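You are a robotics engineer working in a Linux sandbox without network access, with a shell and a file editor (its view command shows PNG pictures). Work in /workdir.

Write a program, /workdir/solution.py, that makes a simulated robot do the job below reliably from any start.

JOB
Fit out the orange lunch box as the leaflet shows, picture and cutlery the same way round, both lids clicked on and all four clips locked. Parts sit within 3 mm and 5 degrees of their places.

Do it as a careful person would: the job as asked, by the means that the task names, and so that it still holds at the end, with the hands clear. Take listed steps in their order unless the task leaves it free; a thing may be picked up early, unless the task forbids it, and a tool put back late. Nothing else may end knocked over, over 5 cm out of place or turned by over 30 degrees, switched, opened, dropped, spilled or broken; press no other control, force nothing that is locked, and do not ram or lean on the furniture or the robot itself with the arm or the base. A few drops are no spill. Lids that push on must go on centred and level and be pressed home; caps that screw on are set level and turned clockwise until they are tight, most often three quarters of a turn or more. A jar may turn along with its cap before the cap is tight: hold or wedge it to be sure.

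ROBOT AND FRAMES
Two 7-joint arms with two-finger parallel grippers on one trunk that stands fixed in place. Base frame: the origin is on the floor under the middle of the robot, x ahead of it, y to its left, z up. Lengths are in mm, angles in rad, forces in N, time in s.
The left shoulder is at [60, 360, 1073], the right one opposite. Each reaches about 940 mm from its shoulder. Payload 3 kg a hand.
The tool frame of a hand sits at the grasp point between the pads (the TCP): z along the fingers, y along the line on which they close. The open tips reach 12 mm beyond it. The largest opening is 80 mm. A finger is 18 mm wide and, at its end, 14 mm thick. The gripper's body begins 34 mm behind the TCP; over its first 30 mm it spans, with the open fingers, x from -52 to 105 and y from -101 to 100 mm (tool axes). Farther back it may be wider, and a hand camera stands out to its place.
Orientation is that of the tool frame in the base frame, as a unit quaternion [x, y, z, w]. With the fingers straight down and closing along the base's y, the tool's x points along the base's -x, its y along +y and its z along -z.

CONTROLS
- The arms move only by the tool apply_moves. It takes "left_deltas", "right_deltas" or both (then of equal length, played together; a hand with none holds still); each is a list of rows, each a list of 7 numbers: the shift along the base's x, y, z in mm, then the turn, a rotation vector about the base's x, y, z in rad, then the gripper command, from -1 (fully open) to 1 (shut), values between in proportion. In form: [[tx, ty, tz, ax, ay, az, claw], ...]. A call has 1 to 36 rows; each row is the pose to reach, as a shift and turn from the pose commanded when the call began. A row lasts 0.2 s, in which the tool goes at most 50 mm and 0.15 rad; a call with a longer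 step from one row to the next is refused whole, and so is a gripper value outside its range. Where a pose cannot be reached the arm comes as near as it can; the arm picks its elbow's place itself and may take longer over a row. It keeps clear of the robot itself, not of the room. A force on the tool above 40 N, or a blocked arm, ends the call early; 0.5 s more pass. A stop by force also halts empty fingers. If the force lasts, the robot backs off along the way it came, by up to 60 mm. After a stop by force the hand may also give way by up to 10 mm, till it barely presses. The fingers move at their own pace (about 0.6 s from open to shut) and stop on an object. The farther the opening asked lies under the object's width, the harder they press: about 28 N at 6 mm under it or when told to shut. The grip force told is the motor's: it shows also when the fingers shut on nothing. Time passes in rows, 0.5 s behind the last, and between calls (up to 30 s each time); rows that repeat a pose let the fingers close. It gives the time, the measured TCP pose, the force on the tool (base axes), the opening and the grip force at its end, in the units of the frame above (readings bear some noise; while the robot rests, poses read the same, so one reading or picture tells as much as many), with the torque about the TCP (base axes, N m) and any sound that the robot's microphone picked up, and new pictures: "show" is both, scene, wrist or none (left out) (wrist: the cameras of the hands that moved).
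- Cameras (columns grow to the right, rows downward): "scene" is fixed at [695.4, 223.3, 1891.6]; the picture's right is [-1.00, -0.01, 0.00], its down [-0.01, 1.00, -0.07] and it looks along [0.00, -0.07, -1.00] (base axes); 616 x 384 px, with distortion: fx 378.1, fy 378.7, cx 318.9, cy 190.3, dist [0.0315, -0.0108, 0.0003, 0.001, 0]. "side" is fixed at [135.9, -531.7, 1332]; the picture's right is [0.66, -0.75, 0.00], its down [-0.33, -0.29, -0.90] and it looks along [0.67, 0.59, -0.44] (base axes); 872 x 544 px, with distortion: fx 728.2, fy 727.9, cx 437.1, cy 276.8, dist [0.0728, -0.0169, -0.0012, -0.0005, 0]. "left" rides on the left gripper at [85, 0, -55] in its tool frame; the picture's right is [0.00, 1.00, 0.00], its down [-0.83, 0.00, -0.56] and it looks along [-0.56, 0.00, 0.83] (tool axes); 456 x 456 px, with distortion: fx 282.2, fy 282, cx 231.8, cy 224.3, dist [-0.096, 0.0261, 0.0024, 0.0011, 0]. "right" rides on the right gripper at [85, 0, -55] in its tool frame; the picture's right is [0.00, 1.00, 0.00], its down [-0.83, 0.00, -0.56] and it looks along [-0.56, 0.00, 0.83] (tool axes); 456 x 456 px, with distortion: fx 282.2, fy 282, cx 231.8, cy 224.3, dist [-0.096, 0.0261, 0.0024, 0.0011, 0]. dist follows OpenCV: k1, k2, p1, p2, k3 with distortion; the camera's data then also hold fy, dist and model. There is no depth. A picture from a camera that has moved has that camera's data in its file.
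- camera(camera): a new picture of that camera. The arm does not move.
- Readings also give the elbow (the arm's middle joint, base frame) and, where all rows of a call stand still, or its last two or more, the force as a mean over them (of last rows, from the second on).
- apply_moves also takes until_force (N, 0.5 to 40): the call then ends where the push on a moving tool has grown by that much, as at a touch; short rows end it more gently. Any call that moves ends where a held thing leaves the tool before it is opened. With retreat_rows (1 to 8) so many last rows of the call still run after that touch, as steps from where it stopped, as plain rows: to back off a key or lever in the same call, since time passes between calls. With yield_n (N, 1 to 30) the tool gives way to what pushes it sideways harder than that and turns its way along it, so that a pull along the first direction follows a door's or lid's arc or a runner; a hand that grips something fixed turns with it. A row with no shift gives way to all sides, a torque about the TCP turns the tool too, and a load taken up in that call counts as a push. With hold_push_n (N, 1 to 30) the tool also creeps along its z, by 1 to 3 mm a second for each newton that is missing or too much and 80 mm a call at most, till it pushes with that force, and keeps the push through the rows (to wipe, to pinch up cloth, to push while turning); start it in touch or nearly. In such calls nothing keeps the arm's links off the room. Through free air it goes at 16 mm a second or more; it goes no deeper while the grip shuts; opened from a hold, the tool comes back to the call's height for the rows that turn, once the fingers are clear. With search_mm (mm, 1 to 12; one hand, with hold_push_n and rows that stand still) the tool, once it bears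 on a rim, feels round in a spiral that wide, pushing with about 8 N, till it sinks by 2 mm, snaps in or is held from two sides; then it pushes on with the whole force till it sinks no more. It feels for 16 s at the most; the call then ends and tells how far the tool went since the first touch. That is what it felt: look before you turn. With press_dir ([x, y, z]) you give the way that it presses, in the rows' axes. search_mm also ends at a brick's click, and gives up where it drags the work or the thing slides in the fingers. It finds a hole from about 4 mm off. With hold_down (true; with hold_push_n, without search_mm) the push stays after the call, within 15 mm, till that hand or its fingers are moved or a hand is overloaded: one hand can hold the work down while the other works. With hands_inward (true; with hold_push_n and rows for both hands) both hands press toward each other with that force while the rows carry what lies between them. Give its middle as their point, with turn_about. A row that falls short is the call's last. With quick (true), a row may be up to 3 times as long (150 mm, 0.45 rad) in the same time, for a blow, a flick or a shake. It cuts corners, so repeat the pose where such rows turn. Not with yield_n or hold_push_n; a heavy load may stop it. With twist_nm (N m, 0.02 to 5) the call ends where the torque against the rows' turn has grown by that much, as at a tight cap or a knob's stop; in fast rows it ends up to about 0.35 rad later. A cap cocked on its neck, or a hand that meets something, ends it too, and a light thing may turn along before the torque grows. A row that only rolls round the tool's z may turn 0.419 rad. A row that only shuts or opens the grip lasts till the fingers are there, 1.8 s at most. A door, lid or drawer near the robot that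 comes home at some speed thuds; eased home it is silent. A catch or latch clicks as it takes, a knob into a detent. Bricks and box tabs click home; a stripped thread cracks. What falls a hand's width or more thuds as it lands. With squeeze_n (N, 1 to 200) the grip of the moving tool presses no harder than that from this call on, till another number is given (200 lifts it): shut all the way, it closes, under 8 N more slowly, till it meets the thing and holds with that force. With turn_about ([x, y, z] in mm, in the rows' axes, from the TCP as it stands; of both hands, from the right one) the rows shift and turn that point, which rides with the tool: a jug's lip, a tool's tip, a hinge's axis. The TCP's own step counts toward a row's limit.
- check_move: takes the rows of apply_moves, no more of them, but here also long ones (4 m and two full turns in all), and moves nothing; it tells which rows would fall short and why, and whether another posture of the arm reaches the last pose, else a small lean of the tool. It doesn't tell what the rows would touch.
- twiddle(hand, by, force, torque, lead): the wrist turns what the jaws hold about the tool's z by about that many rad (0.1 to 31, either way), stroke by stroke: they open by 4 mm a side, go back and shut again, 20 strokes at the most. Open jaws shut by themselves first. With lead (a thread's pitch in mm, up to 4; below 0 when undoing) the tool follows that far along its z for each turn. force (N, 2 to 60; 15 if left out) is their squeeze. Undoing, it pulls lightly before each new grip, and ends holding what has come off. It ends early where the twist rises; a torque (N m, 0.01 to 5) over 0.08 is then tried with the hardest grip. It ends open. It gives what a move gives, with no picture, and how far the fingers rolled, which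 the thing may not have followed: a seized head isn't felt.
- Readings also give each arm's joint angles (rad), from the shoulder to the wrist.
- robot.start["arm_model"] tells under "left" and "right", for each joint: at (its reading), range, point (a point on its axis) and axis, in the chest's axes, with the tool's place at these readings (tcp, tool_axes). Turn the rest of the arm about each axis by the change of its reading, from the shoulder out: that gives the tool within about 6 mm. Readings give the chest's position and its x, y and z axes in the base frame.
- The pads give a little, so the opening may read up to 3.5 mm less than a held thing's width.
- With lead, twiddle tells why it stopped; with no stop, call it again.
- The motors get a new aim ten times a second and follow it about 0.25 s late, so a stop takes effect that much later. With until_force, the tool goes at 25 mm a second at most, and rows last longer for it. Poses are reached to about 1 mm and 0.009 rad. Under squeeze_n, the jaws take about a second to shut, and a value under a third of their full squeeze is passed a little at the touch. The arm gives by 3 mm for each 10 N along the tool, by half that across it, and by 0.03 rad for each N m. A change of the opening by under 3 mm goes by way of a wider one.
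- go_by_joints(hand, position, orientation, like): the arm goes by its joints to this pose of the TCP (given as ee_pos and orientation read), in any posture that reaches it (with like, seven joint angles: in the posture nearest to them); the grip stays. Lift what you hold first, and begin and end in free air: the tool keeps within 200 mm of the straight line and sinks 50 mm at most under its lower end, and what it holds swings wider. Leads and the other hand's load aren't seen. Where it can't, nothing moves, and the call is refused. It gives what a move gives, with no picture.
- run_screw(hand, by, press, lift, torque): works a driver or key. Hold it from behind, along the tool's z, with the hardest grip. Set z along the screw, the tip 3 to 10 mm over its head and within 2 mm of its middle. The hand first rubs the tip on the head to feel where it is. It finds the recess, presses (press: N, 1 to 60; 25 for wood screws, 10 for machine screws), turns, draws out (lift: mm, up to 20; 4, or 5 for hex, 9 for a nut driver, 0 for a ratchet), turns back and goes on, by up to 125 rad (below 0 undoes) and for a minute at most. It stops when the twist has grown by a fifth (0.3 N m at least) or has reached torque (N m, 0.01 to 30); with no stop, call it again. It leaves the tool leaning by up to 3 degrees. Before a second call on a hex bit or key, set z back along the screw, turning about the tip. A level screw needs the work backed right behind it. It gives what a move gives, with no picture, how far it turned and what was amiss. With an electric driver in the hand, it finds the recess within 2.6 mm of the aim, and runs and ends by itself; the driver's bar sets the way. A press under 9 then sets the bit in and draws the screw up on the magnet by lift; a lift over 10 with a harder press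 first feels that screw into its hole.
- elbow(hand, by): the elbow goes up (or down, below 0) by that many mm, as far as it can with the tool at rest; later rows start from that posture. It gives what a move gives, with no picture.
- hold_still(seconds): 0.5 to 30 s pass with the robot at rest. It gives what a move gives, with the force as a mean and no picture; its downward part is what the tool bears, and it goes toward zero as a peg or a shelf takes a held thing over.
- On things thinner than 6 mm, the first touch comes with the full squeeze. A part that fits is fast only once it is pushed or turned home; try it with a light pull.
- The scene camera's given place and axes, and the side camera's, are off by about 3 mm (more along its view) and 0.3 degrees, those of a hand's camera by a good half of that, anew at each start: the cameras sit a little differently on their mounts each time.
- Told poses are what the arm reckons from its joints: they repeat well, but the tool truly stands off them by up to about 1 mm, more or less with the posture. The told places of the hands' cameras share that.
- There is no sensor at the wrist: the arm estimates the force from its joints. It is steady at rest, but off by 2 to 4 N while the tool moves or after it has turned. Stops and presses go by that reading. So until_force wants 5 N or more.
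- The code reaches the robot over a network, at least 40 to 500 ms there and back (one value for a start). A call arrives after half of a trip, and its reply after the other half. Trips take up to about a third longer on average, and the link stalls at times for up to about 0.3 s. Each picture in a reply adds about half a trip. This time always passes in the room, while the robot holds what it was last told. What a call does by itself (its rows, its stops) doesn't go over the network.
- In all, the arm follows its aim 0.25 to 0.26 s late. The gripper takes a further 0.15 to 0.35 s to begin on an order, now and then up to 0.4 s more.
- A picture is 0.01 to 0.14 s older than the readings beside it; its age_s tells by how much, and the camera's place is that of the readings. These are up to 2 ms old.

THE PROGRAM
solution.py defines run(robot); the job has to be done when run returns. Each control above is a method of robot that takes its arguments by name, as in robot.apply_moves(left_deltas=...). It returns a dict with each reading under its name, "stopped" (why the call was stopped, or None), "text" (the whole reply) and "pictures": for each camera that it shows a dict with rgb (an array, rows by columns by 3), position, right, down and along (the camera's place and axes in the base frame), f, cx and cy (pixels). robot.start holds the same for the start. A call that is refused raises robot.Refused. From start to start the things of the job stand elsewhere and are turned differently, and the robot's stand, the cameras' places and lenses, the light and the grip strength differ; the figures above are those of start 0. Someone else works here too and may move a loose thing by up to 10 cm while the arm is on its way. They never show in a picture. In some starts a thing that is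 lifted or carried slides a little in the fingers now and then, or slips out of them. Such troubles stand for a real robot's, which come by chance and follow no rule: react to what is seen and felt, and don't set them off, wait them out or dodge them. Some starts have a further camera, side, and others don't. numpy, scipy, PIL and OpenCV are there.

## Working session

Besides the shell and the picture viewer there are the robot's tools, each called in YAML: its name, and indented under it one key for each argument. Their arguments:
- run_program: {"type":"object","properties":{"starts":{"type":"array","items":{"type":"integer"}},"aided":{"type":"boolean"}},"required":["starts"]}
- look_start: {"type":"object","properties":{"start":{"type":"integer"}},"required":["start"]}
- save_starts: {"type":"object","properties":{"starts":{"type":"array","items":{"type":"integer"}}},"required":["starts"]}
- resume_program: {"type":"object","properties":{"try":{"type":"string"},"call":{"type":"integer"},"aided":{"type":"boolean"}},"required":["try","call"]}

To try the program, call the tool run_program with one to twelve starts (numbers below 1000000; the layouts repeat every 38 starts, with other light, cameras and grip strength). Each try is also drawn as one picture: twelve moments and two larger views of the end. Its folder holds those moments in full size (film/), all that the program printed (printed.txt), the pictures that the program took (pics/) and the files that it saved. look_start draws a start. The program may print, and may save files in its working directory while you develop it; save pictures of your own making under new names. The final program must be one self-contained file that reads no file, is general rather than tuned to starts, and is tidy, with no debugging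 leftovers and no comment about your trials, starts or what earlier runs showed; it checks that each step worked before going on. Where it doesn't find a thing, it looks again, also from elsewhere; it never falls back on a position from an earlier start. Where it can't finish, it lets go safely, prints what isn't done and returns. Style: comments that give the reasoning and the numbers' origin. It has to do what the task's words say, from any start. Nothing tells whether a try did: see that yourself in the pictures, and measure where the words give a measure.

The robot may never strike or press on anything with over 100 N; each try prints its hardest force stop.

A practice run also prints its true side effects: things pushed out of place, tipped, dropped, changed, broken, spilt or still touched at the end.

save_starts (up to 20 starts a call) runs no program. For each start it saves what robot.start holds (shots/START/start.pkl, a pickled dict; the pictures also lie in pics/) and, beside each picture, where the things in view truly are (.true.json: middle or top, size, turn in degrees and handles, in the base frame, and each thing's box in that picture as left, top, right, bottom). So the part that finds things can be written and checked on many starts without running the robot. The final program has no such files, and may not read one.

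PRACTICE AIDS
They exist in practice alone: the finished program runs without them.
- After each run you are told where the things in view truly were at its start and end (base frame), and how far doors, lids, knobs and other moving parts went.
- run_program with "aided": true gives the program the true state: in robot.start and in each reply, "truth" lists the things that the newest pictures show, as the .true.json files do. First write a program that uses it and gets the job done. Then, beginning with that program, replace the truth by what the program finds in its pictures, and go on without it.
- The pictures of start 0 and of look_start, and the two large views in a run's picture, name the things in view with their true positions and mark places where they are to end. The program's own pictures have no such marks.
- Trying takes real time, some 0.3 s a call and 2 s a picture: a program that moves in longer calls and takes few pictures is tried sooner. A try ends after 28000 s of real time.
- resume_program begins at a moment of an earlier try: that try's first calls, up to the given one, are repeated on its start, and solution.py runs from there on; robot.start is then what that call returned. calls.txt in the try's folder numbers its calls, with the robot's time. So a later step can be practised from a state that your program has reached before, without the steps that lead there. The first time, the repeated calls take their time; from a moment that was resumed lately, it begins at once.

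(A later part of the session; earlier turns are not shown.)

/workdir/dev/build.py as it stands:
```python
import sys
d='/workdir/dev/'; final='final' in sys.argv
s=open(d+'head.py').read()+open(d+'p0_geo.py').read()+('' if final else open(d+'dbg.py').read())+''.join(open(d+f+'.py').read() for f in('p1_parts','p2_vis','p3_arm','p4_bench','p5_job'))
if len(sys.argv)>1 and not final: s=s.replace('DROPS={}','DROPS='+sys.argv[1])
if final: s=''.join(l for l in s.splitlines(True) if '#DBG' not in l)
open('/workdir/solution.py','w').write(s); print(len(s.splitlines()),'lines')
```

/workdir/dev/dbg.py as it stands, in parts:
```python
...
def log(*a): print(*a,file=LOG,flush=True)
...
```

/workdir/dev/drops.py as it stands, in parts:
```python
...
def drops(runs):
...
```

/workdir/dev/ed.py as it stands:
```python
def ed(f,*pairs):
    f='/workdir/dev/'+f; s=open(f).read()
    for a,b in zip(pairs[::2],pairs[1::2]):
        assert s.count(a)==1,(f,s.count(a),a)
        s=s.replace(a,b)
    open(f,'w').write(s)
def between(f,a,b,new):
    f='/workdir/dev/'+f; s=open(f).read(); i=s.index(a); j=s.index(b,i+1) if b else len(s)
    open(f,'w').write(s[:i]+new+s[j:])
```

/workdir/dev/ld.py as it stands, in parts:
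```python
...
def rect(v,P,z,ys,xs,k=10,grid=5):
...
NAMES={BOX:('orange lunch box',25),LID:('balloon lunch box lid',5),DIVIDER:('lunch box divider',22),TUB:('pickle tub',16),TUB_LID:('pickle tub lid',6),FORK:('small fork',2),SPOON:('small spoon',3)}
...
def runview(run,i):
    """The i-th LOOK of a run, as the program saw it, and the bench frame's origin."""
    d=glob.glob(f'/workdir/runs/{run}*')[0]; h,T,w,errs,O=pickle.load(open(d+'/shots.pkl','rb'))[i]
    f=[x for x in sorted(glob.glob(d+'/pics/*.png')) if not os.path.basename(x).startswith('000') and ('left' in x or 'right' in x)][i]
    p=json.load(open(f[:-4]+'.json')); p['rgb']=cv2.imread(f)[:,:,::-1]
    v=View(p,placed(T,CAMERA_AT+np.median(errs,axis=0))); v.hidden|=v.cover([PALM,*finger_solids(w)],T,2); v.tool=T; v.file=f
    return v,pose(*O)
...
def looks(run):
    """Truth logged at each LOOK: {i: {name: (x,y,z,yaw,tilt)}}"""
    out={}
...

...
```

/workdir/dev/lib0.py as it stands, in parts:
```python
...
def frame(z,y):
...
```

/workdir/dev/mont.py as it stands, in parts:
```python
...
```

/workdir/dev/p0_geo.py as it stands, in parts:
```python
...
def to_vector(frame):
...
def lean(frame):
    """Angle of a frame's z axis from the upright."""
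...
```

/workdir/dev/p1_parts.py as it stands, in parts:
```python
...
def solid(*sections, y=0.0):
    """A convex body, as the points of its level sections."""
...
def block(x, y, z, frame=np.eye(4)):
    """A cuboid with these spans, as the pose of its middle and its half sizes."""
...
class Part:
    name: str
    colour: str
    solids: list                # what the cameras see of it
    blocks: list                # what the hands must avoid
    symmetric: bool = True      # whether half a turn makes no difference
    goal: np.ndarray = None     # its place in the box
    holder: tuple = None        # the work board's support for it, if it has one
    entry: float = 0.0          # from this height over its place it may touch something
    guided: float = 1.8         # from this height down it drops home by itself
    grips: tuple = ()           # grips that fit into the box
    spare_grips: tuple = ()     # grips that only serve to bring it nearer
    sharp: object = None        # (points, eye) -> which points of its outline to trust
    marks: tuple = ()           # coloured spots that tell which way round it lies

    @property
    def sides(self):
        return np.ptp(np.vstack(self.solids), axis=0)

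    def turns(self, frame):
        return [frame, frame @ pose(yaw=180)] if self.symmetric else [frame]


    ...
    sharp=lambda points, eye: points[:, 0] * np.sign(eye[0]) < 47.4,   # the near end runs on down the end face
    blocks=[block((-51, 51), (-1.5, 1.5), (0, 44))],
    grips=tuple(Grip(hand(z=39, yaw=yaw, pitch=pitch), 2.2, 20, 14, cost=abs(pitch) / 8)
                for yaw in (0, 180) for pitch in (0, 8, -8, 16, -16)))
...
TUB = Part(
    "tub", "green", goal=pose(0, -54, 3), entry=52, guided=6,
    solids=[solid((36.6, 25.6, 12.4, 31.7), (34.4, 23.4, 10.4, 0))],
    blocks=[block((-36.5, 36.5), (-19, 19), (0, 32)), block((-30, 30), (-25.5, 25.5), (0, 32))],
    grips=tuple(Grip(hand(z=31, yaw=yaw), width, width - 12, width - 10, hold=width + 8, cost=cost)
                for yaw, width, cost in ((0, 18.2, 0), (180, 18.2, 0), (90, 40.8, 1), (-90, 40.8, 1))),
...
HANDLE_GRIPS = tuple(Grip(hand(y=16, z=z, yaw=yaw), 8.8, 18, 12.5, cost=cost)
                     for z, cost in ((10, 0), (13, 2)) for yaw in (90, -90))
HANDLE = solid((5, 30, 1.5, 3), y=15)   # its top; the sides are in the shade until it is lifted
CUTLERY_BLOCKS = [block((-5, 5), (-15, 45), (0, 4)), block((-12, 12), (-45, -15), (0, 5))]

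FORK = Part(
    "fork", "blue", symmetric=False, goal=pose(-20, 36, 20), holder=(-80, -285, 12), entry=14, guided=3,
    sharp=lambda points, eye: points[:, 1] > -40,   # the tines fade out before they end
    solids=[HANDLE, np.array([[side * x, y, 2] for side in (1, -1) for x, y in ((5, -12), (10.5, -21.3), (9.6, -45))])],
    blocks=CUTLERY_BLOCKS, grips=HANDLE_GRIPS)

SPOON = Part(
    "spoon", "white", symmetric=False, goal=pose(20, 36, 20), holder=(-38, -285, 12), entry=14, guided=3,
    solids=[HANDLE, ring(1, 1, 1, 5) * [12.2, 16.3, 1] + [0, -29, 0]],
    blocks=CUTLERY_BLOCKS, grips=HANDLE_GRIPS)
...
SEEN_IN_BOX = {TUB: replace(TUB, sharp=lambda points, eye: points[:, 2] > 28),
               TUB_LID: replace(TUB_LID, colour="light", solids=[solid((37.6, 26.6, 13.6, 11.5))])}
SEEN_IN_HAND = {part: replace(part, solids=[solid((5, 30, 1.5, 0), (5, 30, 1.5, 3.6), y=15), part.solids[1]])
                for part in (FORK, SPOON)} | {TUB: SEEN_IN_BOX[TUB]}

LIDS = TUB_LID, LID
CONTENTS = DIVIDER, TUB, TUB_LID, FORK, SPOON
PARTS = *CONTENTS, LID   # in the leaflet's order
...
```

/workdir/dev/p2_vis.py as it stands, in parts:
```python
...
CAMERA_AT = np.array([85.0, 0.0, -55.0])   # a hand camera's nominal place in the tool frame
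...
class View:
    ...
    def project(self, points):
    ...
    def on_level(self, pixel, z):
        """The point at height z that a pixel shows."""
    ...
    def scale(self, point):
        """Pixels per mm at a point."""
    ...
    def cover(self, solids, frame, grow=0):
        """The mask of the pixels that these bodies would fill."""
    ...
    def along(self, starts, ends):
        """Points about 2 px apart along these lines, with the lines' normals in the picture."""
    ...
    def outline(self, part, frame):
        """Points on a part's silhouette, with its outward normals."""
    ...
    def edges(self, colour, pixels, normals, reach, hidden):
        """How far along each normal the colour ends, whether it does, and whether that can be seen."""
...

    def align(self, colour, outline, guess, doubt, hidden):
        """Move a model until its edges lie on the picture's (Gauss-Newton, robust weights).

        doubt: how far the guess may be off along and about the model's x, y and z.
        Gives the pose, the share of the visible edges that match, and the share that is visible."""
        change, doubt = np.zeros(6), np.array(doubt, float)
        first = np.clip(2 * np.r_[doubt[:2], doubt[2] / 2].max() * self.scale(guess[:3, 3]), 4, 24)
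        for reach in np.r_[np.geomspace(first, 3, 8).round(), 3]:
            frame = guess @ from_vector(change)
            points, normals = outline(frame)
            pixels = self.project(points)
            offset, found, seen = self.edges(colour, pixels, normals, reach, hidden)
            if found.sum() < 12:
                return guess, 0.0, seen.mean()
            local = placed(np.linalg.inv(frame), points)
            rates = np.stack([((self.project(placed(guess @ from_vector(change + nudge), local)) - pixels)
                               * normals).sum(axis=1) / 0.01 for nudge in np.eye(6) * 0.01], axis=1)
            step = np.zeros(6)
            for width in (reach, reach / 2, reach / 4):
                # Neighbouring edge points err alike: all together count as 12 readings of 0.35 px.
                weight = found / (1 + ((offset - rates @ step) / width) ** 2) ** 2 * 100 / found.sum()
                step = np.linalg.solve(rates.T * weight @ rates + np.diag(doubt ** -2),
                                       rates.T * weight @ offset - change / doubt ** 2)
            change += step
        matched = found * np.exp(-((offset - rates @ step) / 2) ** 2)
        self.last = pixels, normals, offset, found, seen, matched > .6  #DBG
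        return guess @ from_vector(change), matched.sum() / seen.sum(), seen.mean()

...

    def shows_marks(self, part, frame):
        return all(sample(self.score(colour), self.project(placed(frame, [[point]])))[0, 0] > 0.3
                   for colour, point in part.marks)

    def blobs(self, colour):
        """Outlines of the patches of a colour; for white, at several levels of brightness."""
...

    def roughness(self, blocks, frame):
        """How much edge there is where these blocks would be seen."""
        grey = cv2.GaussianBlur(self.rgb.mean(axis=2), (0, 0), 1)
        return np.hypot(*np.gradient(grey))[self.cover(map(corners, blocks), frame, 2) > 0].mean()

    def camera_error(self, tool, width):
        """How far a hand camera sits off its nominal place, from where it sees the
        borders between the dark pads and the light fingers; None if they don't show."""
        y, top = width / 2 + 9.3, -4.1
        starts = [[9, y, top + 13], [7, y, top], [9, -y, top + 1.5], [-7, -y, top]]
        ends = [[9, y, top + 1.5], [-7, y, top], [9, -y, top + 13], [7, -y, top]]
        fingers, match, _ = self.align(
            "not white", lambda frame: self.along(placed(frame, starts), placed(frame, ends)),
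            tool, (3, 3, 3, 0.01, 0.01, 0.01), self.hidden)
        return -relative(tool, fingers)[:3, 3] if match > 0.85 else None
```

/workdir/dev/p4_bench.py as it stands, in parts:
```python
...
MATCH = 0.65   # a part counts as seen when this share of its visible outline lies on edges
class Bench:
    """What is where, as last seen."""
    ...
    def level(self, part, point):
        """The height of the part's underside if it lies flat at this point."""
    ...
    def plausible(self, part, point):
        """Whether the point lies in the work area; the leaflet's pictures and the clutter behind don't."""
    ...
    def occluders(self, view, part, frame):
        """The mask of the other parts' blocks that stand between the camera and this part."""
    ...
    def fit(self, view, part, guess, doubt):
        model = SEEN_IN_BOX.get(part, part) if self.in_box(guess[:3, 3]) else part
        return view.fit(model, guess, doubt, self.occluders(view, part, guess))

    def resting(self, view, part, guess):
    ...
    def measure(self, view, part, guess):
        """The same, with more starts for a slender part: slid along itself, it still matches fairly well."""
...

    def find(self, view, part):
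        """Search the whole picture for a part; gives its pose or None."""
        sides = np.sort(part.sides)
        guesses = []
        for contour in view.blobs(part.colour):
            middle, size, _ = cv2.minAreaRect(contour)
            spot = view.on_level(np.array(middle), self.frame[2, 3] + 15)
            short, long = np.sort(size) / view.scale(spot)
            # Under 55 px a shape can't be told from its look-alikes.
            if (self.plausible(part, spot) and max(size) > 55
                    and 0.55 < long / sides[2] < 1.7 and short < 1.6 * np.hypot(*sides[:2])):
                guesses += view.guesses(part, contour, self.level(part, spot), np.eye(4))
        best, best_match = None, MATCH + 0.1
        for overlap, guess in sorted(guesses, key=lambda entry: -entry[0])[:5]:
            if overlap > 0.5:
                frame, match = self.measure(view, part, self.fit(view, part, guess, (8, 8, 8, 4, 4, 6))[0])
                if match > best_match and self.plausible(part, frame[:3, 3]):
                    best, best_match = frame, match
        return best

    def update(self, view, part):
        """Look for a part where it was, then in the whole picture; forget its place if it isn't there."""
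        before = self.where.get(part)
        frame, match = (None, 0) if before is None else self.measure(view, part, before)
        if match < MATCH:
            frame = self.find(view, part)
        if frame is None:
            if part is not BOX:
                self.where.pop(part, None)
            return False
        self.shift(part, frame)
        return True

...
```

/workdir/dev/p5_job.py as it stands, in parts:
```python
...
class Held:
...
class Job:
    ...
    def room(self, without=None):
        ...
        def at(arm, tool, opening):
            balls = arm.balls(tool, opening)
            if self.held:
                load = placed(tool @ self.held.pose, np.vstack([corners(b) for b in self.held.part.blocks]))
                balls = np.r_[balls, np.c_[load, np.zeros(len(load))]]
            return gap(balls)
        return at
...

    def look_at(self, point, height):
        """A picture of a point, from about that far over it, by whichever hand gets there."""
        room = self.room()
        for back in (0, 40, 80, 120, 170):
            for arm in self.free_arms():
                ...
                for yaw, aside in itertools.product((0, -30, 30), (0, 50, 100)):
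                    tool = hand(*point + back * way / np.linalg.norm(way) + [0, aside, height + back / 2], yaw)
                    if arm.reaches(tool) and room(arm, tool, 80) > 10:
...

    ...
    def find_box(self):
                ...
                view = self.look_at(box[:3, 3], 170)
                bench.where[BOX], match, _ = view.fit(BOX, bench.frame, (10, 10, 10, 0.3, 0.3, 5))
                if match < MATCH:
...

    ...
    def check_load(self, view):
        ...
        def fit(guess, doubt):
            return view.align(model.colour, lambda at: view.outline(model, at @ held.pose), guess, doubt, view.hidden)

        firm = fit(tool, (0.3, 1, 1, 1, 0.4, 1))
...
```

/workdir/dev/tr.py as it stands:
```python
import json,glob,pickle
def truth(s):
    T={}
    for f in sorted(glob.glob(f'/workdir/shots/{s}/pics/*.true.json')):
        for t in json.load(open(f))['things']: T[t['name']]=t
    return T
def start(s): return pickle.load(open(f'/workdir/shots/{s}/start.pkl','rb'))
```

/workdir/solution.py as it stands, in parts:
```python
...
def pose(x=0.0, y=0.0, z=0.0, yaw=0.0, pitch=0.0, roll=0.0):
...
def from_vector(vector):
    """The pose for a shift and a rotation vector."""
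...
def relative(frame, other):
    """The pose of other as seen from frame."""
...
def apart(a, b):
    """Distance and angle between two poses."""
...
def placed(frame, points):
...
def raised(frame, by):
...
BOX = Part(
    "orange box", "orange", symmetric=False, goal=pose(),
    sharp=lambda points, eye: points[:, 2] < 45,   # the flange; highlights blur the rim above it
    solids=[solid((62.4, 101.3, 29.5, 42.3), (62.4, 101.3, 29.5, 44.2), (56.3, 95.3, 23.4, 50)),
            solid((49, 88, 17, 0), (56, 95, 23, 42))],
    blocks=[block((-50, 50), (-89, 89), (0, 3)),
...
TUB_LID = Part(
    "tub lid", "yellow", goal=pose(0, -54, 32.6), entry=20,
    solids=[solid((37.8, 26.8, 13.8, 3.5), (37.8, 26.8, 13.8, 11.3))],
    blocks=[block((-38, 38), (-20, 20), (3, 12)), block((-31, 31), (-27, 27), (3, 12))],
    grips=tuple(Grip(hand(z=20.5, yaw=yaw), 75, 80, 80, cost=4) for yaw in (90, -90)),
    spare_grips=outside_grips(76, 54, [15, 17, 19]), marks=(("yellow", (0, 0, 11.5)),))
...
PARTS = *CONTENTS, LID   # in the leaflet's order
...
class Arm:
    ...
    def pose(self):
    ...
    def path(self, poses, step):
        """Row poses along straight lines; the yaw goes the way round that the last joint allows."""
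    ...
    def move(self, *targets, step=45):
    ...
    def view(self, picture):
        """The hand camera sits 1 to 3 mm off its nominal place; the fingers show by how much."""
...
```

```bash
cd /workdir/dev && ./lg 047_start119 | awk '/LOOK 205 /{f=1} /LOOK 218 /{f=0} f' | grep -v "^ LOOK" | grep -E "measure box lid|PLAN" | cut -c1-150 | tail -5;  ./lg 047_start119 | awk '/LOOK 216 /{f=1} /LOOK 218 /{f=0} f' | grep -v "^ LOOK" | sed 's/ err \[[^]]*\]//' | cut -c1-150
```

```text
 measure box lid free 1.00 flat 0.62 seen 0.95 [1.1 174.8 0 0 0 0.2] free-flat [-5.6 -2.4 40.7 -6. 0.3 -0.8]
PLAN box lid left [0 -111. 10.5 0 0 90.] 54.2 [-60 -195. 0 0 0 -90.]
 measure box lid free 0.98 flat 0.41 seen 1.00 [11.9 173.4 0 0 0 1.8] free-flat [-15.5 -1.1 39.1 -6.1 -0.4 -2.4]
 measure box lid free 0.98 flat 0.41 seen 1.00 [11.9 173.4 0 0 0 1.8] free-flat [-15.5 -1.1 39.1 -6.1 -0.4 -2.4]
 2229.6 l [-5.7 61.1 85.6] e-46 yaw 89.0 [-6.2 -0.4] F 1.2 -1.0 -2.6 w 61.6 0.0
 2232.7 l [-4.7 59.9 62.2] e-47 yaw 89.0 [-6.2 -0.4] F 0.4 0.9 0.0 w 61.6 0.0
 2234.1 l [-4.5 64.6 62.1] e-47 yaw 89.2 [-6.3 -0.4] F 0.5 1.0 -0.3 w 61.6 0.0
 2236.2 l [-4.6 64.3 61.6] e-48 yaw 89.5 [-6.3 -0.5] F 0.8 1.7 -0.8 w 54.4 39.0
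 2237.7 l [-4.7 64.9 82.] e-46 yaw 89.5 [-6.2 -0.5] F -0.3 1.1 -0.9 w 54.4 39.5
 2239.1 l [-5.4 70.7 136.2] e-42 yaw 89.5 [-6.2 -0.4] F 1.1 0.5 -0.9 w 54.4 39.1
 2241.1 l [-82. -51.7 111.] e-23 yaw 48.3 [-3.2 -2.1] F 0.6 0.0 -0.2 w 54.4 38.8
 2243.2 l [-159. -174.8 84.9] e-5 yaw 6.7 [-0.3 -2.9] F 0.0 1.5 0.7 w 54.4 38.9
 2244.2 l [-171.1 -194.1 81.1] e-1 yaw -0.1 [-0.2 -2.9] F -0.8 0.6 1.1 w 54.4 38.8
 in hand box lid 0.65 slid 0.99 [0 0 -1. -0.4 -0.1 0.2] [-2.6 0.1 -2.1 -0.5 6.8 -0.]
 2246.3 l [-173. -195. 21.1] e-12 yaw 0.1 [-0.6 -10.2] F -0.9 0.8 2.9 w 54.4 38.7
 2249.5 l [-173.5 -195.2 3.9] e-13 yaw -0.1 [-0.5 -10.1] F -0.9 -0.9 0.4 w 54.4 38.6
 2251.3 l [-173.7 -195.2 4.] e-13 yaw -0.1 [-0.6 -10.1] F -0.5 0.3 -1.0 w 64.1 0.0
 2252.9 l [-183.9 -194.2 46.9] e-10 yaw -0.1 [-0.5 -9.8] F 0.1 0.3 -1.0 w 64.1 0.0
 2255.0 l [-239.8 40.5 133.8] e5 yaw -0.1 [-0.5 -5.4] F -1.2 -0.6 -1.0 w 64.1 0.2
 2257.0 l [-295.7 275.8 218.9] e93 yaw -0.1 [-0.2 -0.6] F -0.5 -1.5 -0.7 w 64.1 0.1
 2258.2 l [-295.4 276.5 219.3] e71 yaw 0.0 [-0.1 -0.6] F -0.2 -0.5 -1.4 w 64.1 0.1
 2259.6 l [-295.5 276.1 219.2] e43 yaw 0.0 [0 -0.6] F -1.1 0.1 -0.8 w 64.1 0.1
 2260.6 l [-304.4 315.8 234.] e56 yaw 0.0 [0 -0.2] F -0.2 -0.1 -0.5 w 64.1 0.0
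 2261.8 l [-304.6 315.7 234.] e55 yaw -0.0 [0.1 -0.1] F -0.3 0.7 -0.7 w 64.1 0.1
 2262.9 l [-304.6 315.7 234.] e55 yaw -0.0 [0.1 -0.2] F -0.3 0.5 -0.8 w 64.1 0.1
 2265.7 r [-110.2 -433.8 208.6] e0 yaw 0.1 [0 -0.1] F 0.0 0.2 -0.2 w 79.9 0.1
 2267.5 r [18.8 -331.2 190.] e-13 yaw 0.1 [-0.1 0.1] F -0.3 -0.8 -1.3 w 79.9 0.1
```

```bash
cd /workdir/dev && mkdir -p bak && cp p?_*.py dbg.py bak/ && python3 - <<'E'
from ed import *
between('p2_vis.py','    def align(self, colour','    def shows_marks','''    def misfit(self, colour, outline, frames, reach, hidden):
        """The edges round a model at the first of these poses, and how far the others move its outline."""
        points, normals = outline(frames[0])
        local = placed(np.linalg.inv(frames[0]), points)
        pixels, *moved = [self.project(placed(frame, local)) for frame in frames]
        return *self.edges(colour, pixels, normals, reach, hidden), ((moved - pixels) * normals).sum(axis=2).T

    def sight(self, part, hidden=0):
        return self, lambda frame: self.outline(part, frame), self.hidden | hidden

''')
ed('p2_vis.py','''        fingers, match, _ = self.align(
            "not white", lambda frame: self.along(placed(frame, starts), placed(frame, ends)),
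            tool, (3, 3, 3, 0.01, 0.01, 0.01), self.hidden)
        return -relative(tool, fingers)[:3, 3] if match > 0.85 else None
''','''        sight = self, lambda frame: self.along(placed(frame, starts), placed(frame, ends)), self.hidden
        fingers, match, _ = align("not white", [sight], tool, (3, 3, 3, 0.01, 0.01, 0.01))
        return -relative(tool, fingers)[:3, 3] if match > 0.85 else None


def align(colour, sights, guess, doubt):
    """Move a model until its edges lie on the pictures' (Gauss-Newton, robust weights).

    sights: for each picture its view, the model's outline at a pose, and the mask of what is hidden.
    doubt: how far the guess may be off along and about the model's x, y and z.
    Gives the pose, the share of the visible edges that match, and the share that is visible."""
    change, doubt = np.zeros(6), np.array(doubt, float)
    first = np.clip(2 * np.r_[doubt[:2], doubt[2] / 2].max() * sights[0][0].scale(guess[:3, 3]), 4, 24)
    for reach in np.r_[np.geomspace(first, 3, 8).round(), 3]:
        frames = [guess @ from_vector(change + nudge) for nudge in np.eye(7, 6, -1) * 0.01]
        offset, found, seen, moves = map(np.concatenate, zip(*[
            view.misfit(colour, outline, frames, reach, hidden) for view, outline, hidden in sights]))
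        if found.sum() < 12:
            return guess, 0.0, seen.mean()
        rates, step = moves / 0.01, np.zeros(6)
        for width in (reach, reach / 2, reach / 4):
            # Neighbouring edge points err alike: a picture's all together count as 12 readings of 0.35 px.
            weight = found / (1 + ((offset - rates @ step) / width) ** 2) ** 2 * 100 * len(sights) / found.sum()
            step = np.linalg.solve(rates.T * weight @ rates + np.diag(doubt ** -2),
                                   rates.T * weight @ offset - change / doubt ** 2)
        change += step
    matched = found * np.exp(-((offset - rates @ step) / 2) ** 2)
    return guess @ from_vector(change), matched.sum() / seen.sum(), seen.mean()
''')
ed('p4_bench.py','''        return view.fit(model, guess, doubt, self.occluders(view, part, guess))
''','''        return align(model.colour, [view.sight(model, self.occluders(view, part, guess))], guess, doubt)
''')
ed('p5_job.py','view.fit(BOX, bench.frame, (10, 10, 10, 0.3, 0.3, 5))','align(BOX.colour, [view.sight(BOX)], bench.frame, (10, 10, 10, 0.3, 0.3, 5))',
'''            return view.align(model.colour, lambda at: view.outline(model, at @ held.pose), guess, doubt, view.hidden)
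''','''            sight = view, lambda at: view.outline(model, at @ held.pose), view.hidden
            return align(model.colour, [sight], guess, doubt)
''','''                balls = np.r_[balls, np.c_[load, np.zeros(len(load))]]
''','''                sag = np.linalg.norm(load - tool[:3, 3], axis=1) * np.radians(8)   # it may slide between the pads
                balls = np.r_[balls, np.c_[load, sag]]
''','''    def look_at(self, point, height):''','''    def look_at(self, point, height, turn=0):''','''[0, aside, height + back / 2], yaw)''','''[0, aside, height + back / 2], turn + yaw)''')
ed('ld.py',"sorted(glob.glob(d+'/pics/*.png'))","sorted(glob.glob(d+'/pics/*.png'),key=lambda x:int(os.path.basename(x).split('_')[0]))")
E
cat > res.py <<'E'

def resumed(robot):
    """The job's state right after a test drop, rebuilt from that run's log."""
    import glob
    t=robot.start['t']
    for d in sorted(glob.glob('/workdir/runs/*')):
        try: L=open(d+'/log.txt').read().split('\n')
        except OSError: continue
        hits=[i for i,l in enumerate(L) if 'TEST DROP' in l and abs(float(L[i-1].split()[0])-t)<.35]
        if not hits or not any(l.startswith('roughness') for l in L): continue
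        i=hits[0]; n=int(d.split('start')[1]); S=pickle.load(open(d+'/shots.pkl','rb')); O=S[-1][4]
        h={'l':'left','r':'right'}[L[i-1].split()[1]]
        at=np.array(L[i-1].split('[')[1].split(']')[0].split(),float)+O
        if np.linalg.norm(at-robot.start[h+'_ee_pos'])<3: break
    else: raise SystemExit('no such drop')
    st=pickle.load(open('/workdir/shots/0/start.pkl','rb')); robot.start['arm_model']=st['arm_model']
    j=Job(robot); ORIGIN[:]=O; b=j.bench; b.frame=pose(*O)
    for a in j.arms:
        a.camera_errors=[s for s in S if s[0]==a.name][-1][3] if any(s[0]==a.name for s in S) else []; a.opening=round(a.width)
        if a.name==h: j.arm=a
    step=[l[5:] for l in L[:i] if l.startswith('STEP')][-1]; part=[p for p in PARTS if p.name==step][0]; T={}
    for l in L[:i]:
        if l.startswith('  LOOK'): T.update({x.split()[0]:[float(y.lstrip('yt')) for y in x.split()[1:]] for x in l.split('|')[1:]})
    for p,k,z in zip((BOX,*PARTS),'box div tub tlid fork spoon lid'.split(),(25,22,16,6,2,3,5)): b.where[p]=pose(*T[k][:4])@pose(z=-z)
    done=PARTS[:PARTS.index(part)]
    for p in done:
        if apart(b.where[p],b.where[BOX]@p.goal)[0]>6: b.where.pop(p)
    j.placed=set(done); j.clicked={TUB_LID}&j.placed; j.tries[part]=1
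    g=min(part.grips,key=lambda g:abs(g.hold-j.arm.opening))
    j.held=Held(part,g,min((x.hang for x in part.grips),key=lambda x:apart(j.arm.pose@x,pose())[1]),b.where.pop(part))
    full=j.to_do; j.to_do=lambda:[s for s in full() if s is part]
    log('RESUMED',d,step); log('STEP',step); log('TROUBLE TEST DROP')
    return j,part
E
cat > exp.py <<'E'
def run(robot):
    j,part=resumed(robot); a=j.arm; below=np.r_[(a.pose@j.held.pose)[:2,3],j.bench.frame[2,3]]; j.held=None
    a.move(raised(a.aim, max(5, j.bench.frame[2, 3] + 110 - a.aim[2, 3])), step=15)
    for turn in (0,70,-70): j.look_at(below,150,turn)
E
python3 build.py; cat res.py exp.py >> ../solution.py
cat > calls.py <<'E'
import glob,sys,os
for d in sorted(sum([glob.glob(f'/workdir/runs/{r}') for r in sys.argv[1:]],[])):
    L=open(d+'/log.txt').read().split('\n'); C=[l.split() for l in open(d+'/calls.txt')]; out=[]
    for i,l in enumerate(L):
        if l.startswith('STEP'): step=l[5:]
        if 'TEST DROP' in l: out.append(step+' '+min(C,key=lambda c:abs(float(c[1])-float(L[i-1].split()[0])))[0])
    print(os.path.basename(d),', '.join(out))
E
python3 calls.py '044*' '047*' '046*115'
```

```text
1396 lines
044_start100 divider 39
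044_start101 divider 44
044_start102 divider 32
044_start103 divider 31
044_start104 divider 28
044_start105 divider 27
046_start115 tub 71, tub lid 127
047_start118 fork 169, spoon 228, box lid 303
047_start119 fork 157, spoon 374, box lid 1280
047_start120 fork 151, spoon 243, box lid 292
047_start121 fork 126, spoon 180, box lid 476
047_start122 fork 136, spoon 378, box lid 855
047_start123 fork 183, spoon 253, box lid 307
047_start124 fork 150, spoon 210, box lid 261
047_start125 fork 205, spoon 260, box lid 339
```

```bash
cd /workdir/dev && cat > t.py <<'E'
from ld import *
ims=[]
for r,i in (('044_start102',3),('044_start100',3),('044_start103',4)):
    v,O=runview(r,i); t=looks(r)[i]['div']; F=pose(*t[:4],roll=t[4])@pose(z=-22)@pose(roll=-90)
    ims.append(rect(v,F,1.4,(-54,10),(-60,60),6))
cv2.imwrite('m.png',np.hstack(ims))
E
python3 t.py
```

```text
(no output)
```

View /workdir/dev/m.png

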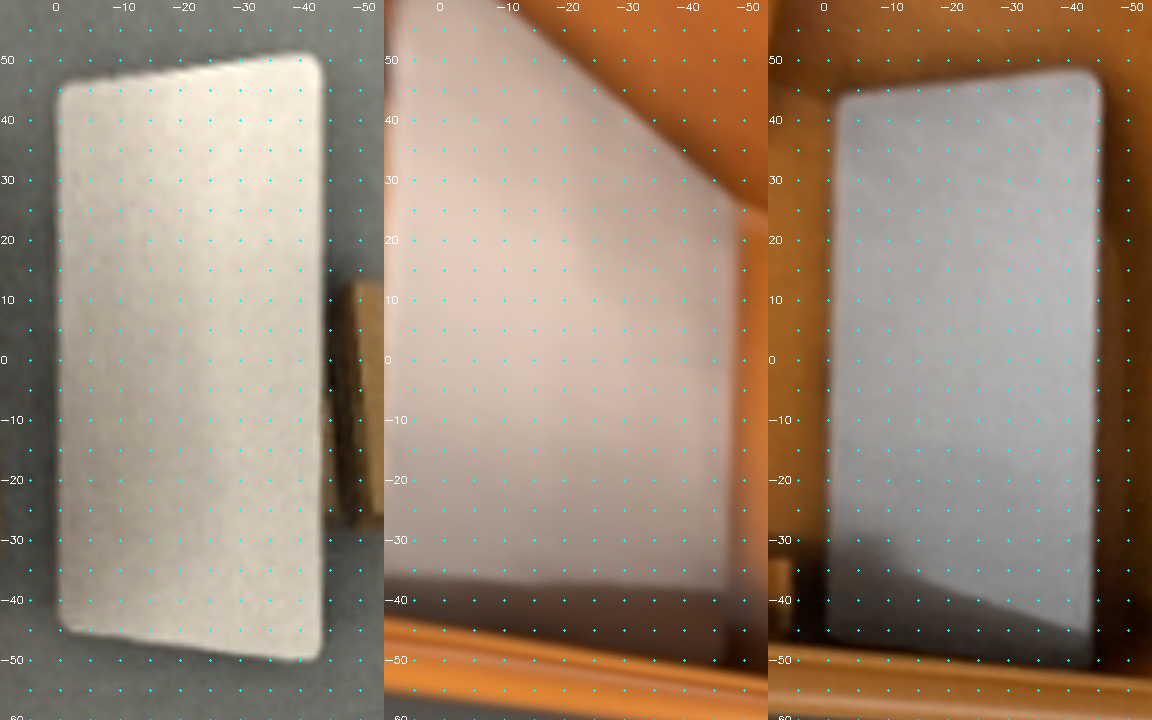

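```bash
cd /workdir/dev && python3 - <<'E'
from ed import *
ed('p1_parts.py','''    marks: tuple = ()           # coloured spots that tell which way round it lies
''','''    marks: tuple = ()           # coloured spots that tell which way round it lies
    falls: tuple = ()           # attitudes far from level in which it may land
''','''    blocks=[block((-51, 51), (-1.5, 1.5), (0, 44))],
''','''    blocks=[block((-51, 51), (-1.5, 1.5), (0, 44))], falls=(pose(roll=55), pose(roll=90)),
''','''(0, 5))]

FORK''','''(0, 5))]
ROLLED = pose(pitch=60), pose(pitch=-60)

FORK''','''    blocks=CUTLERY_BLOCKS, grips=HANDLE_GRIPS)

SPOON''','''    blocks=CUTLERY_BLOCKS, grips=HANDLE_GRIPS, falls=ROLLED)

SPOON''','''    blocks=CUTLERY_BLOCKS, grips=HANDLE_GRIPS)

# The lid''','''    blocks=CUTLERY_BLOCKS, grips=HANDLE_GRIPS, falls=(*ROLLED, pose(pitch=180)))

# The lid''','''| {TUB: SEEN_IN_BOX[TUB]}
''','''| {TUB: SEEN_IN_BOX[TUB]}
SEEN_FALLEN = SEEN_IN_HAND | {DIVIDER: replace(
    DIVIDER, sharp=None, solids=[solid((45, 1.4, 0.1, 0), (50.5, 1.4, 0.1, 41), (48.7, 1.4, 0.1, 43.7))])}
''')
ed('p2_vis.py','''    def roughness(self''','''    def contrast(self, part, frame):
        """How much more of the part's colour there is inside its silhouette than just outside."""
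        inside, around = (self.cover(part.solids, frame, grow) & ~self.hidden for grow in (0, 5))
        score = self.score(part.colour)
        return cv2.mean(score, inside)[0] - cv2.mean(score, around - inside)[0] if inside.any() else 0.0

    def roughness(self''')
between('p4_bench.py','    def find(self','    def update(self','''    def candidates(self, view, part, attitudes):
        """Rough poses for the patches of a part's colour and size, the best overlap first."""
        sides = np.sort(part.sides)
        guesses = []
        for contour in view.blobs(part.colour):
            middle, size, _ = cv2.minAreaRect(contour)
            spot = view.on_level(np.array(middle), self.frame[2, 3] + 15)
            short, long = np.sort(size) / view.scale(spot)
            # Under 55 px a shape can't be told from its look-alikes.
            if (self.plausible(part, spot) and max(size) > 55
                    and 0.55 < long / sides[2] < 1.7 and short < 1.6 * np.hypot(*sides[:2])):
                for attitude in attitudes:
                    guesses += view.guesses(part, contour, self.level(part, spot), attitude)
        return [guess for overlap, guess in sorted(guesses, key=lambda entry: -entry[0])[:5] if overlap > 0.5]

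    def find(self, view, part):
        """Search the whole picture for a part; gives its pose or None."""
        best, best_match = None, MATCH + 0.1
        for guess in self.candidates(view, part, [pose()]):
            frame, match = self.measure(view, part, self.fit(view, part, guess, (8, 8, 8, 4, 4, 6))[0])
            if match > best_match and self.plausible(part, frame[:3, 3]):
                best, best_match = frame, match
        return best

    def fit_all(self, views, part, guess, doubt):
        model = SEEN_FALLEN.get(part, part)
        sights = [view.sight(model, self.occluders(view, part, guess)) for view in views]
        return align(model.colour, sights, guess, doubt)

    def triangulate(self, views, part):
        """Find a part that may lie any way and at any height. Each picture's
        guesses slide along its line of sight to where the other pictures agree."""
        model, starts = SEEN_FALLEN.get(part, part), []
        for view, attitude in itertools.product(views, (pose(), *part.falls)):
            for guess in self.candidates(view, model, [attitude]):
                ray = view.eye - guess[:3, 3]
                frames = [pose(*ray * rise / ray[2]) @ guess for rise in range(-30, 56, 5)]
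                contrasts = [sum(other.contrast(model, frame) for other in views) for frame in frames]
                starts.append((max(contrasts), frames[np.argmax(contrasts)]))
        best, best_match = None, MATCH
        for _, frame in sorted(starts, key=lambda start: -start[0])[:12]:
            for doubt in ((6, 6, 8, 15, 20, 8), (2, 2, 3, 5, 20, 3)):
                frame, match, seen = self.fit_all(views, part, frame, doubt)
            if match > best_match and seen > 0.4 and self.plausible(part, frame[:3, 3]):
                best, best_match = frame, match
        log('  triangulate', part.name, '%.2f' % best_match, None if best is None else (to_vector(relative(self.frame, best)), lean(best).round()))  #DBG
        self.match = best_match  #DBG
        return best

''')
E
cat > tri.py <<'E'
from drops import *
KEY=dict(zip((BOX,*PARTS),'box div tub tlid fork spoon lid'.split()))
def case(r,i,step,t,idx=None):
    part=[p for p in PARTS if p.name==step][0]; L=looks(r); S=pickle.load(open(f'/workdir/runs/{r}/shots.pkl','rb'))
    if idx is None:
        ok=[k for k in L if i<=k<i+60 and KEY[part] in L[k] and abs(L[k][KEY[part]]-t).max()<1.1]
        eye={k:placed(S[k][1],CAMERA_AT) for k in ok}; ok=[k for k in ok if np.linalg.norm(eye[k]-t[:3])<300]; u=[]
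        for k in ok:
            if all(np.linalg.norm(eye[k]-eye[q])>25 for q in u):
                v=runview(r,k)[0]; p=v.project(t[:3]); 
                if 60<p.min() and p.max()<436 and not v.hidden[int(p[1]),int(p[0])]: u.append(k)
        idx=u[:3]
    V=[runview(r,k)[0] for k in idx]; O=runview(r,i)[1]; b=Bench(O); T={}
    for k in L:
        if k<=idx[-1]: T.update(L[k])
    for p in KEY:
        if p is not part and KEY[p] in T and T[KEY[p]][4]<5: b.where[p]=pose(*T[KEY[p]][:4])@pose(z=-NAMES[p][1])
    t0=time.time(); F=b.triangulate(V,part)
    print(r,step,idx,(t[:3]-O[:3,3]).round(),t[3:],'%.2f'%b.match,None if F is None else np.r_[placed(F,(0,0,NAMES[part][1]))-t[:3],lean(F)-t[4]].round(1),'%.0fs'%(time.time()-t0),flush=True)
    return V,b,part,F
if __name__=='__main__':
    for r,i,step,t in sum([drops(a) for a in sys.argv[1:]],[]):
        if t is not None: case(r,i,step,t)
E
python3 tri.py '044*' '047*1??' > /tmp/a 2>&1 & python3 tri.py '046*' > /tmp/b 2>&1; wait; cat /tmp/a /tmp/b
```

```text
044_start100 divider [3, 4] [ -0. -44.  18.] [ 3. 54.] 0.96 [ 1.9  1.2 -2.1  0.4] 4s
044_start101 divider [4, 5] [ -2. -55.  25.] [1. 0.] 0.98 [ 0.6  0.5 -0.8  0. ] 3s
044_start102 divider [3, 4] [   1. -135.    9.] [-5. 71.] 0.98 [ 0.9  0.4  0.1 -1.5] 5s
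044_start103 divider [3, 4] [  1. -52.  18.] [-1. 54.] 0.95 [-2.   0.2  1.3 -2.9] 5s
044_start104 divider [3, 4] [ -1. -36.  25.] [0. 0.] 0.96 [-3.3 -0.4  5.9  0.8] 6s
044_start105 divider [3, 4] [ -2. -36.  25.] [0. 0.] 0.99 [-0.3 -0.6 -0.8  0.6] 7s
047_start118 fork [16, 18, 30] [-107. -259.    2.] [-31.   0.] 0.80 [-0.4 -0.7 -0.9  1.3] 3s
047_start118 spoon [31, 33] [ -37. -250.   15.] [1. 4.] 0.95 [-0.1 -0.  -0.8  0.1] 4s
047_start118 box lid [39, 40, 41] [-3. 73. 51.] [0. 3.] 0.85 [-0.3 -1.1 -0.4  0.4] 3s
047_start119 fork [15, 16, 17] [-22.  26.  25.] [-28. 146.] 0.91 [   0.4   -0.4   -1.4 -125.5] 3s
047_start119 spoon [51, 52, 54] [  2. -43.  49.] [2. 3.] 0.84 [ 0.4 -0.5 -1.  -0.5] 7s
047_start119 box lid [205, 213, 216] [ -4. 173.  45.] [-1.  6.] 0.95 [-0.2 -1.  -0.6  0.1] 0s
047_start119 box lid [253] [ -68. -203.   35.] [266.  19.] 0.65 None 0s
047_start120 fork [14, 15, 17] [ -32. -103.    9.] [44. 90.] 0.83 [  4.8   1.  -12.2  -9.8] 2s
047_start120 spoon [33, 35, 48] [17. 27. 27.] [-13.  35.] 0.65 None 13s
047_start120 box lid [48, 49, 50] [-2. 65. 52.] [0. 2.] 0.94 [-0.6 -0.7 -0.7  0.5] 3s
047_start121 fork [12, 13, 14] [-20.  28.  24.] [-12.  25.] 0.89 [ 0.4  0.7 -1.9  1.7] 2s
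047_start121 spoon [27, 28, 30] [  1. -72.  50.] [0. 5.] 0.87 [0.  0.5 1.  1.1] 13s
047_start121 box lid [74, 82, 91] [ -5. 180.  44.] [-2.  6.] 0.65 None 0s
047_start122 fork [12, 13, 14] [-23.  29.  27.] [-11.  39.] 0.82 [ 0.3  0.7 -1.4 -6.1] 2s
047_start122 spoon [64, 65, 67] [  -4. -112.   35.] [ 0. 55.] 0.65 None 12s
047_start122 box lid [178, 186, 187] [ -7. 167.  46.] [0. 6.] 0.93 [-1.1 -0.2 -1.  -0.4] 1s
047_start123 fork [19, 20] [-38. -53.  50.] [0. 2.] 0.85 [ 1.2 -0.7 -0.7 13.8] 2s
047_start123 spoon [36, 38, 53] [ -30. -275.    2.] [ 59. 179.] 0.84 [-0.6 -0.1 -0.4 -1.2] 8s
047_start123 box lid [51, 59] [ -7. 143.  45.] [1. 6.] 0.65 None 0s
047_start124 tub lid [9, 11] [  24. -228.    6.] [166.   0.] 0.97 [-0.6 -0.   0.2  0.5] 1s
047_start124 fork [15, 16, 17] [-38. -54.  51.] [1. 2.] 0.91 [ 0.6  0.1 -1.  10.7] 3s
047_start124 spoon [22, 24] [ -18. -160.   15.] [0. 0.] 0.96 [-0.4  0.3  0.8  1.1] 6s
047_start124 box lid [28, 29, 30] [-1. 83. 51.] [-2.  3.] 0.96 [-0.9 -0.6  0.1  0.4] 3s
047_start125 fork [21, 24, 33] [ -59. -254.    8.] [-48.  90.] 0.84 [ 0.5 -1.2 -2.  -7.3] 4s
047_start125 spoon [36, 38, 39] [ -53. -250.   12.] [-12.  25.] 0.96 [ 1.3  0.5 -1.7 -0.5] 7s
047_start125 box lid [47, 48, 49] [-1. 54. 52.] [-2.  2.] 0.94 [ 0.1 -0.3 -0.3  0.4] 3s
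046_start110 tub [6, 8] [  13. -231.   16.] [0. 0.] 0.77 [-3.2 -0.1  0.7  3.9] 1s
046_start110 tub [9, 11] [ -88. -180.   16.] [89.  0.] 0.86 [-0.  -0.5 -0.2  0.7] 1s
046_start110 tub lid [15, 17] [ -15. -251.   18.] [-3. 25.] 0.97 [-0.5 -0.4  0.7 -0.4] 1s
046_start111 tub [6, 8] [  -8. -201.   17.] [159.   0.] 0.90 [-0.9  0.5 -0.3  1.5] 1s
046_start111 tub lid [14, 16] [ -46. -225.   16.] [182.  29.] 0.96 [-0.7 -1.2 -0.9 -0.1] 1s
046_start112 tub [6, 8] [ -56. -197.   17.] [65.  0.] 0.95 [ 0.6  0.2 -1.3  1.2] 1s
046_start112 tub lid [12, 14, 16] [ -13. -266.   18.] [-23.  21.] 0.82 [ 0.2  0.1 -0.1 -0.6] 2s
046_start113 tub [6, 8] [  -0. -248.   16.] [-70.   0.] 0.94 [0.4 0.4 1.1 0.2] 1s
046_start113 tub lid [14, 16] [ -66. -225.   15.] [181.  29.] 0.97 [-0.1 -0.4  0.1 -0.7] 1s
046_start114 tub [6, 8] [ -22. -342.   22.] [55. 17.] 0.86 [-1.1  1.2 -0.2  1.1] 1s
046_start114 tub lid [15, 17] [ -30. -229.   14.] [182.  30.] 0.99 [-1.3  1.1  0.3 -1.2] 1s
046_start115 tub [7, 9] [  65. -272.   15.] [-83.   0.] 0.80 [-0.7 -0.1  0.8  3.4] 1s
046_start115 tub lid [13, 14, 15] [  6. -60.  41.] [-11.  27.] 0.87 [-1.1 -0.8  1.1 -0.8] 2s
046_start116 tub [6, 7, 8] [  15. -129.   22.] [-1. 18.] 0.65 None 2s
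046_start116 tub lid [13, 15] [ -68. -195.    6.] [214.   0.] 0.98 [-0.1  0.   0.6  0.7] 2s
046_start117 tub [6, 8] [  25. -250.   16.] [253.   0.] 0.91 [ 0.1  0.6 -0.1  0.9] 2s
046_start117 tub lid [12, 14] [ -45. -310.   24.] [32.  0.] 0.91 [-0.7  0.8 -0.4  0.6] 1s
```

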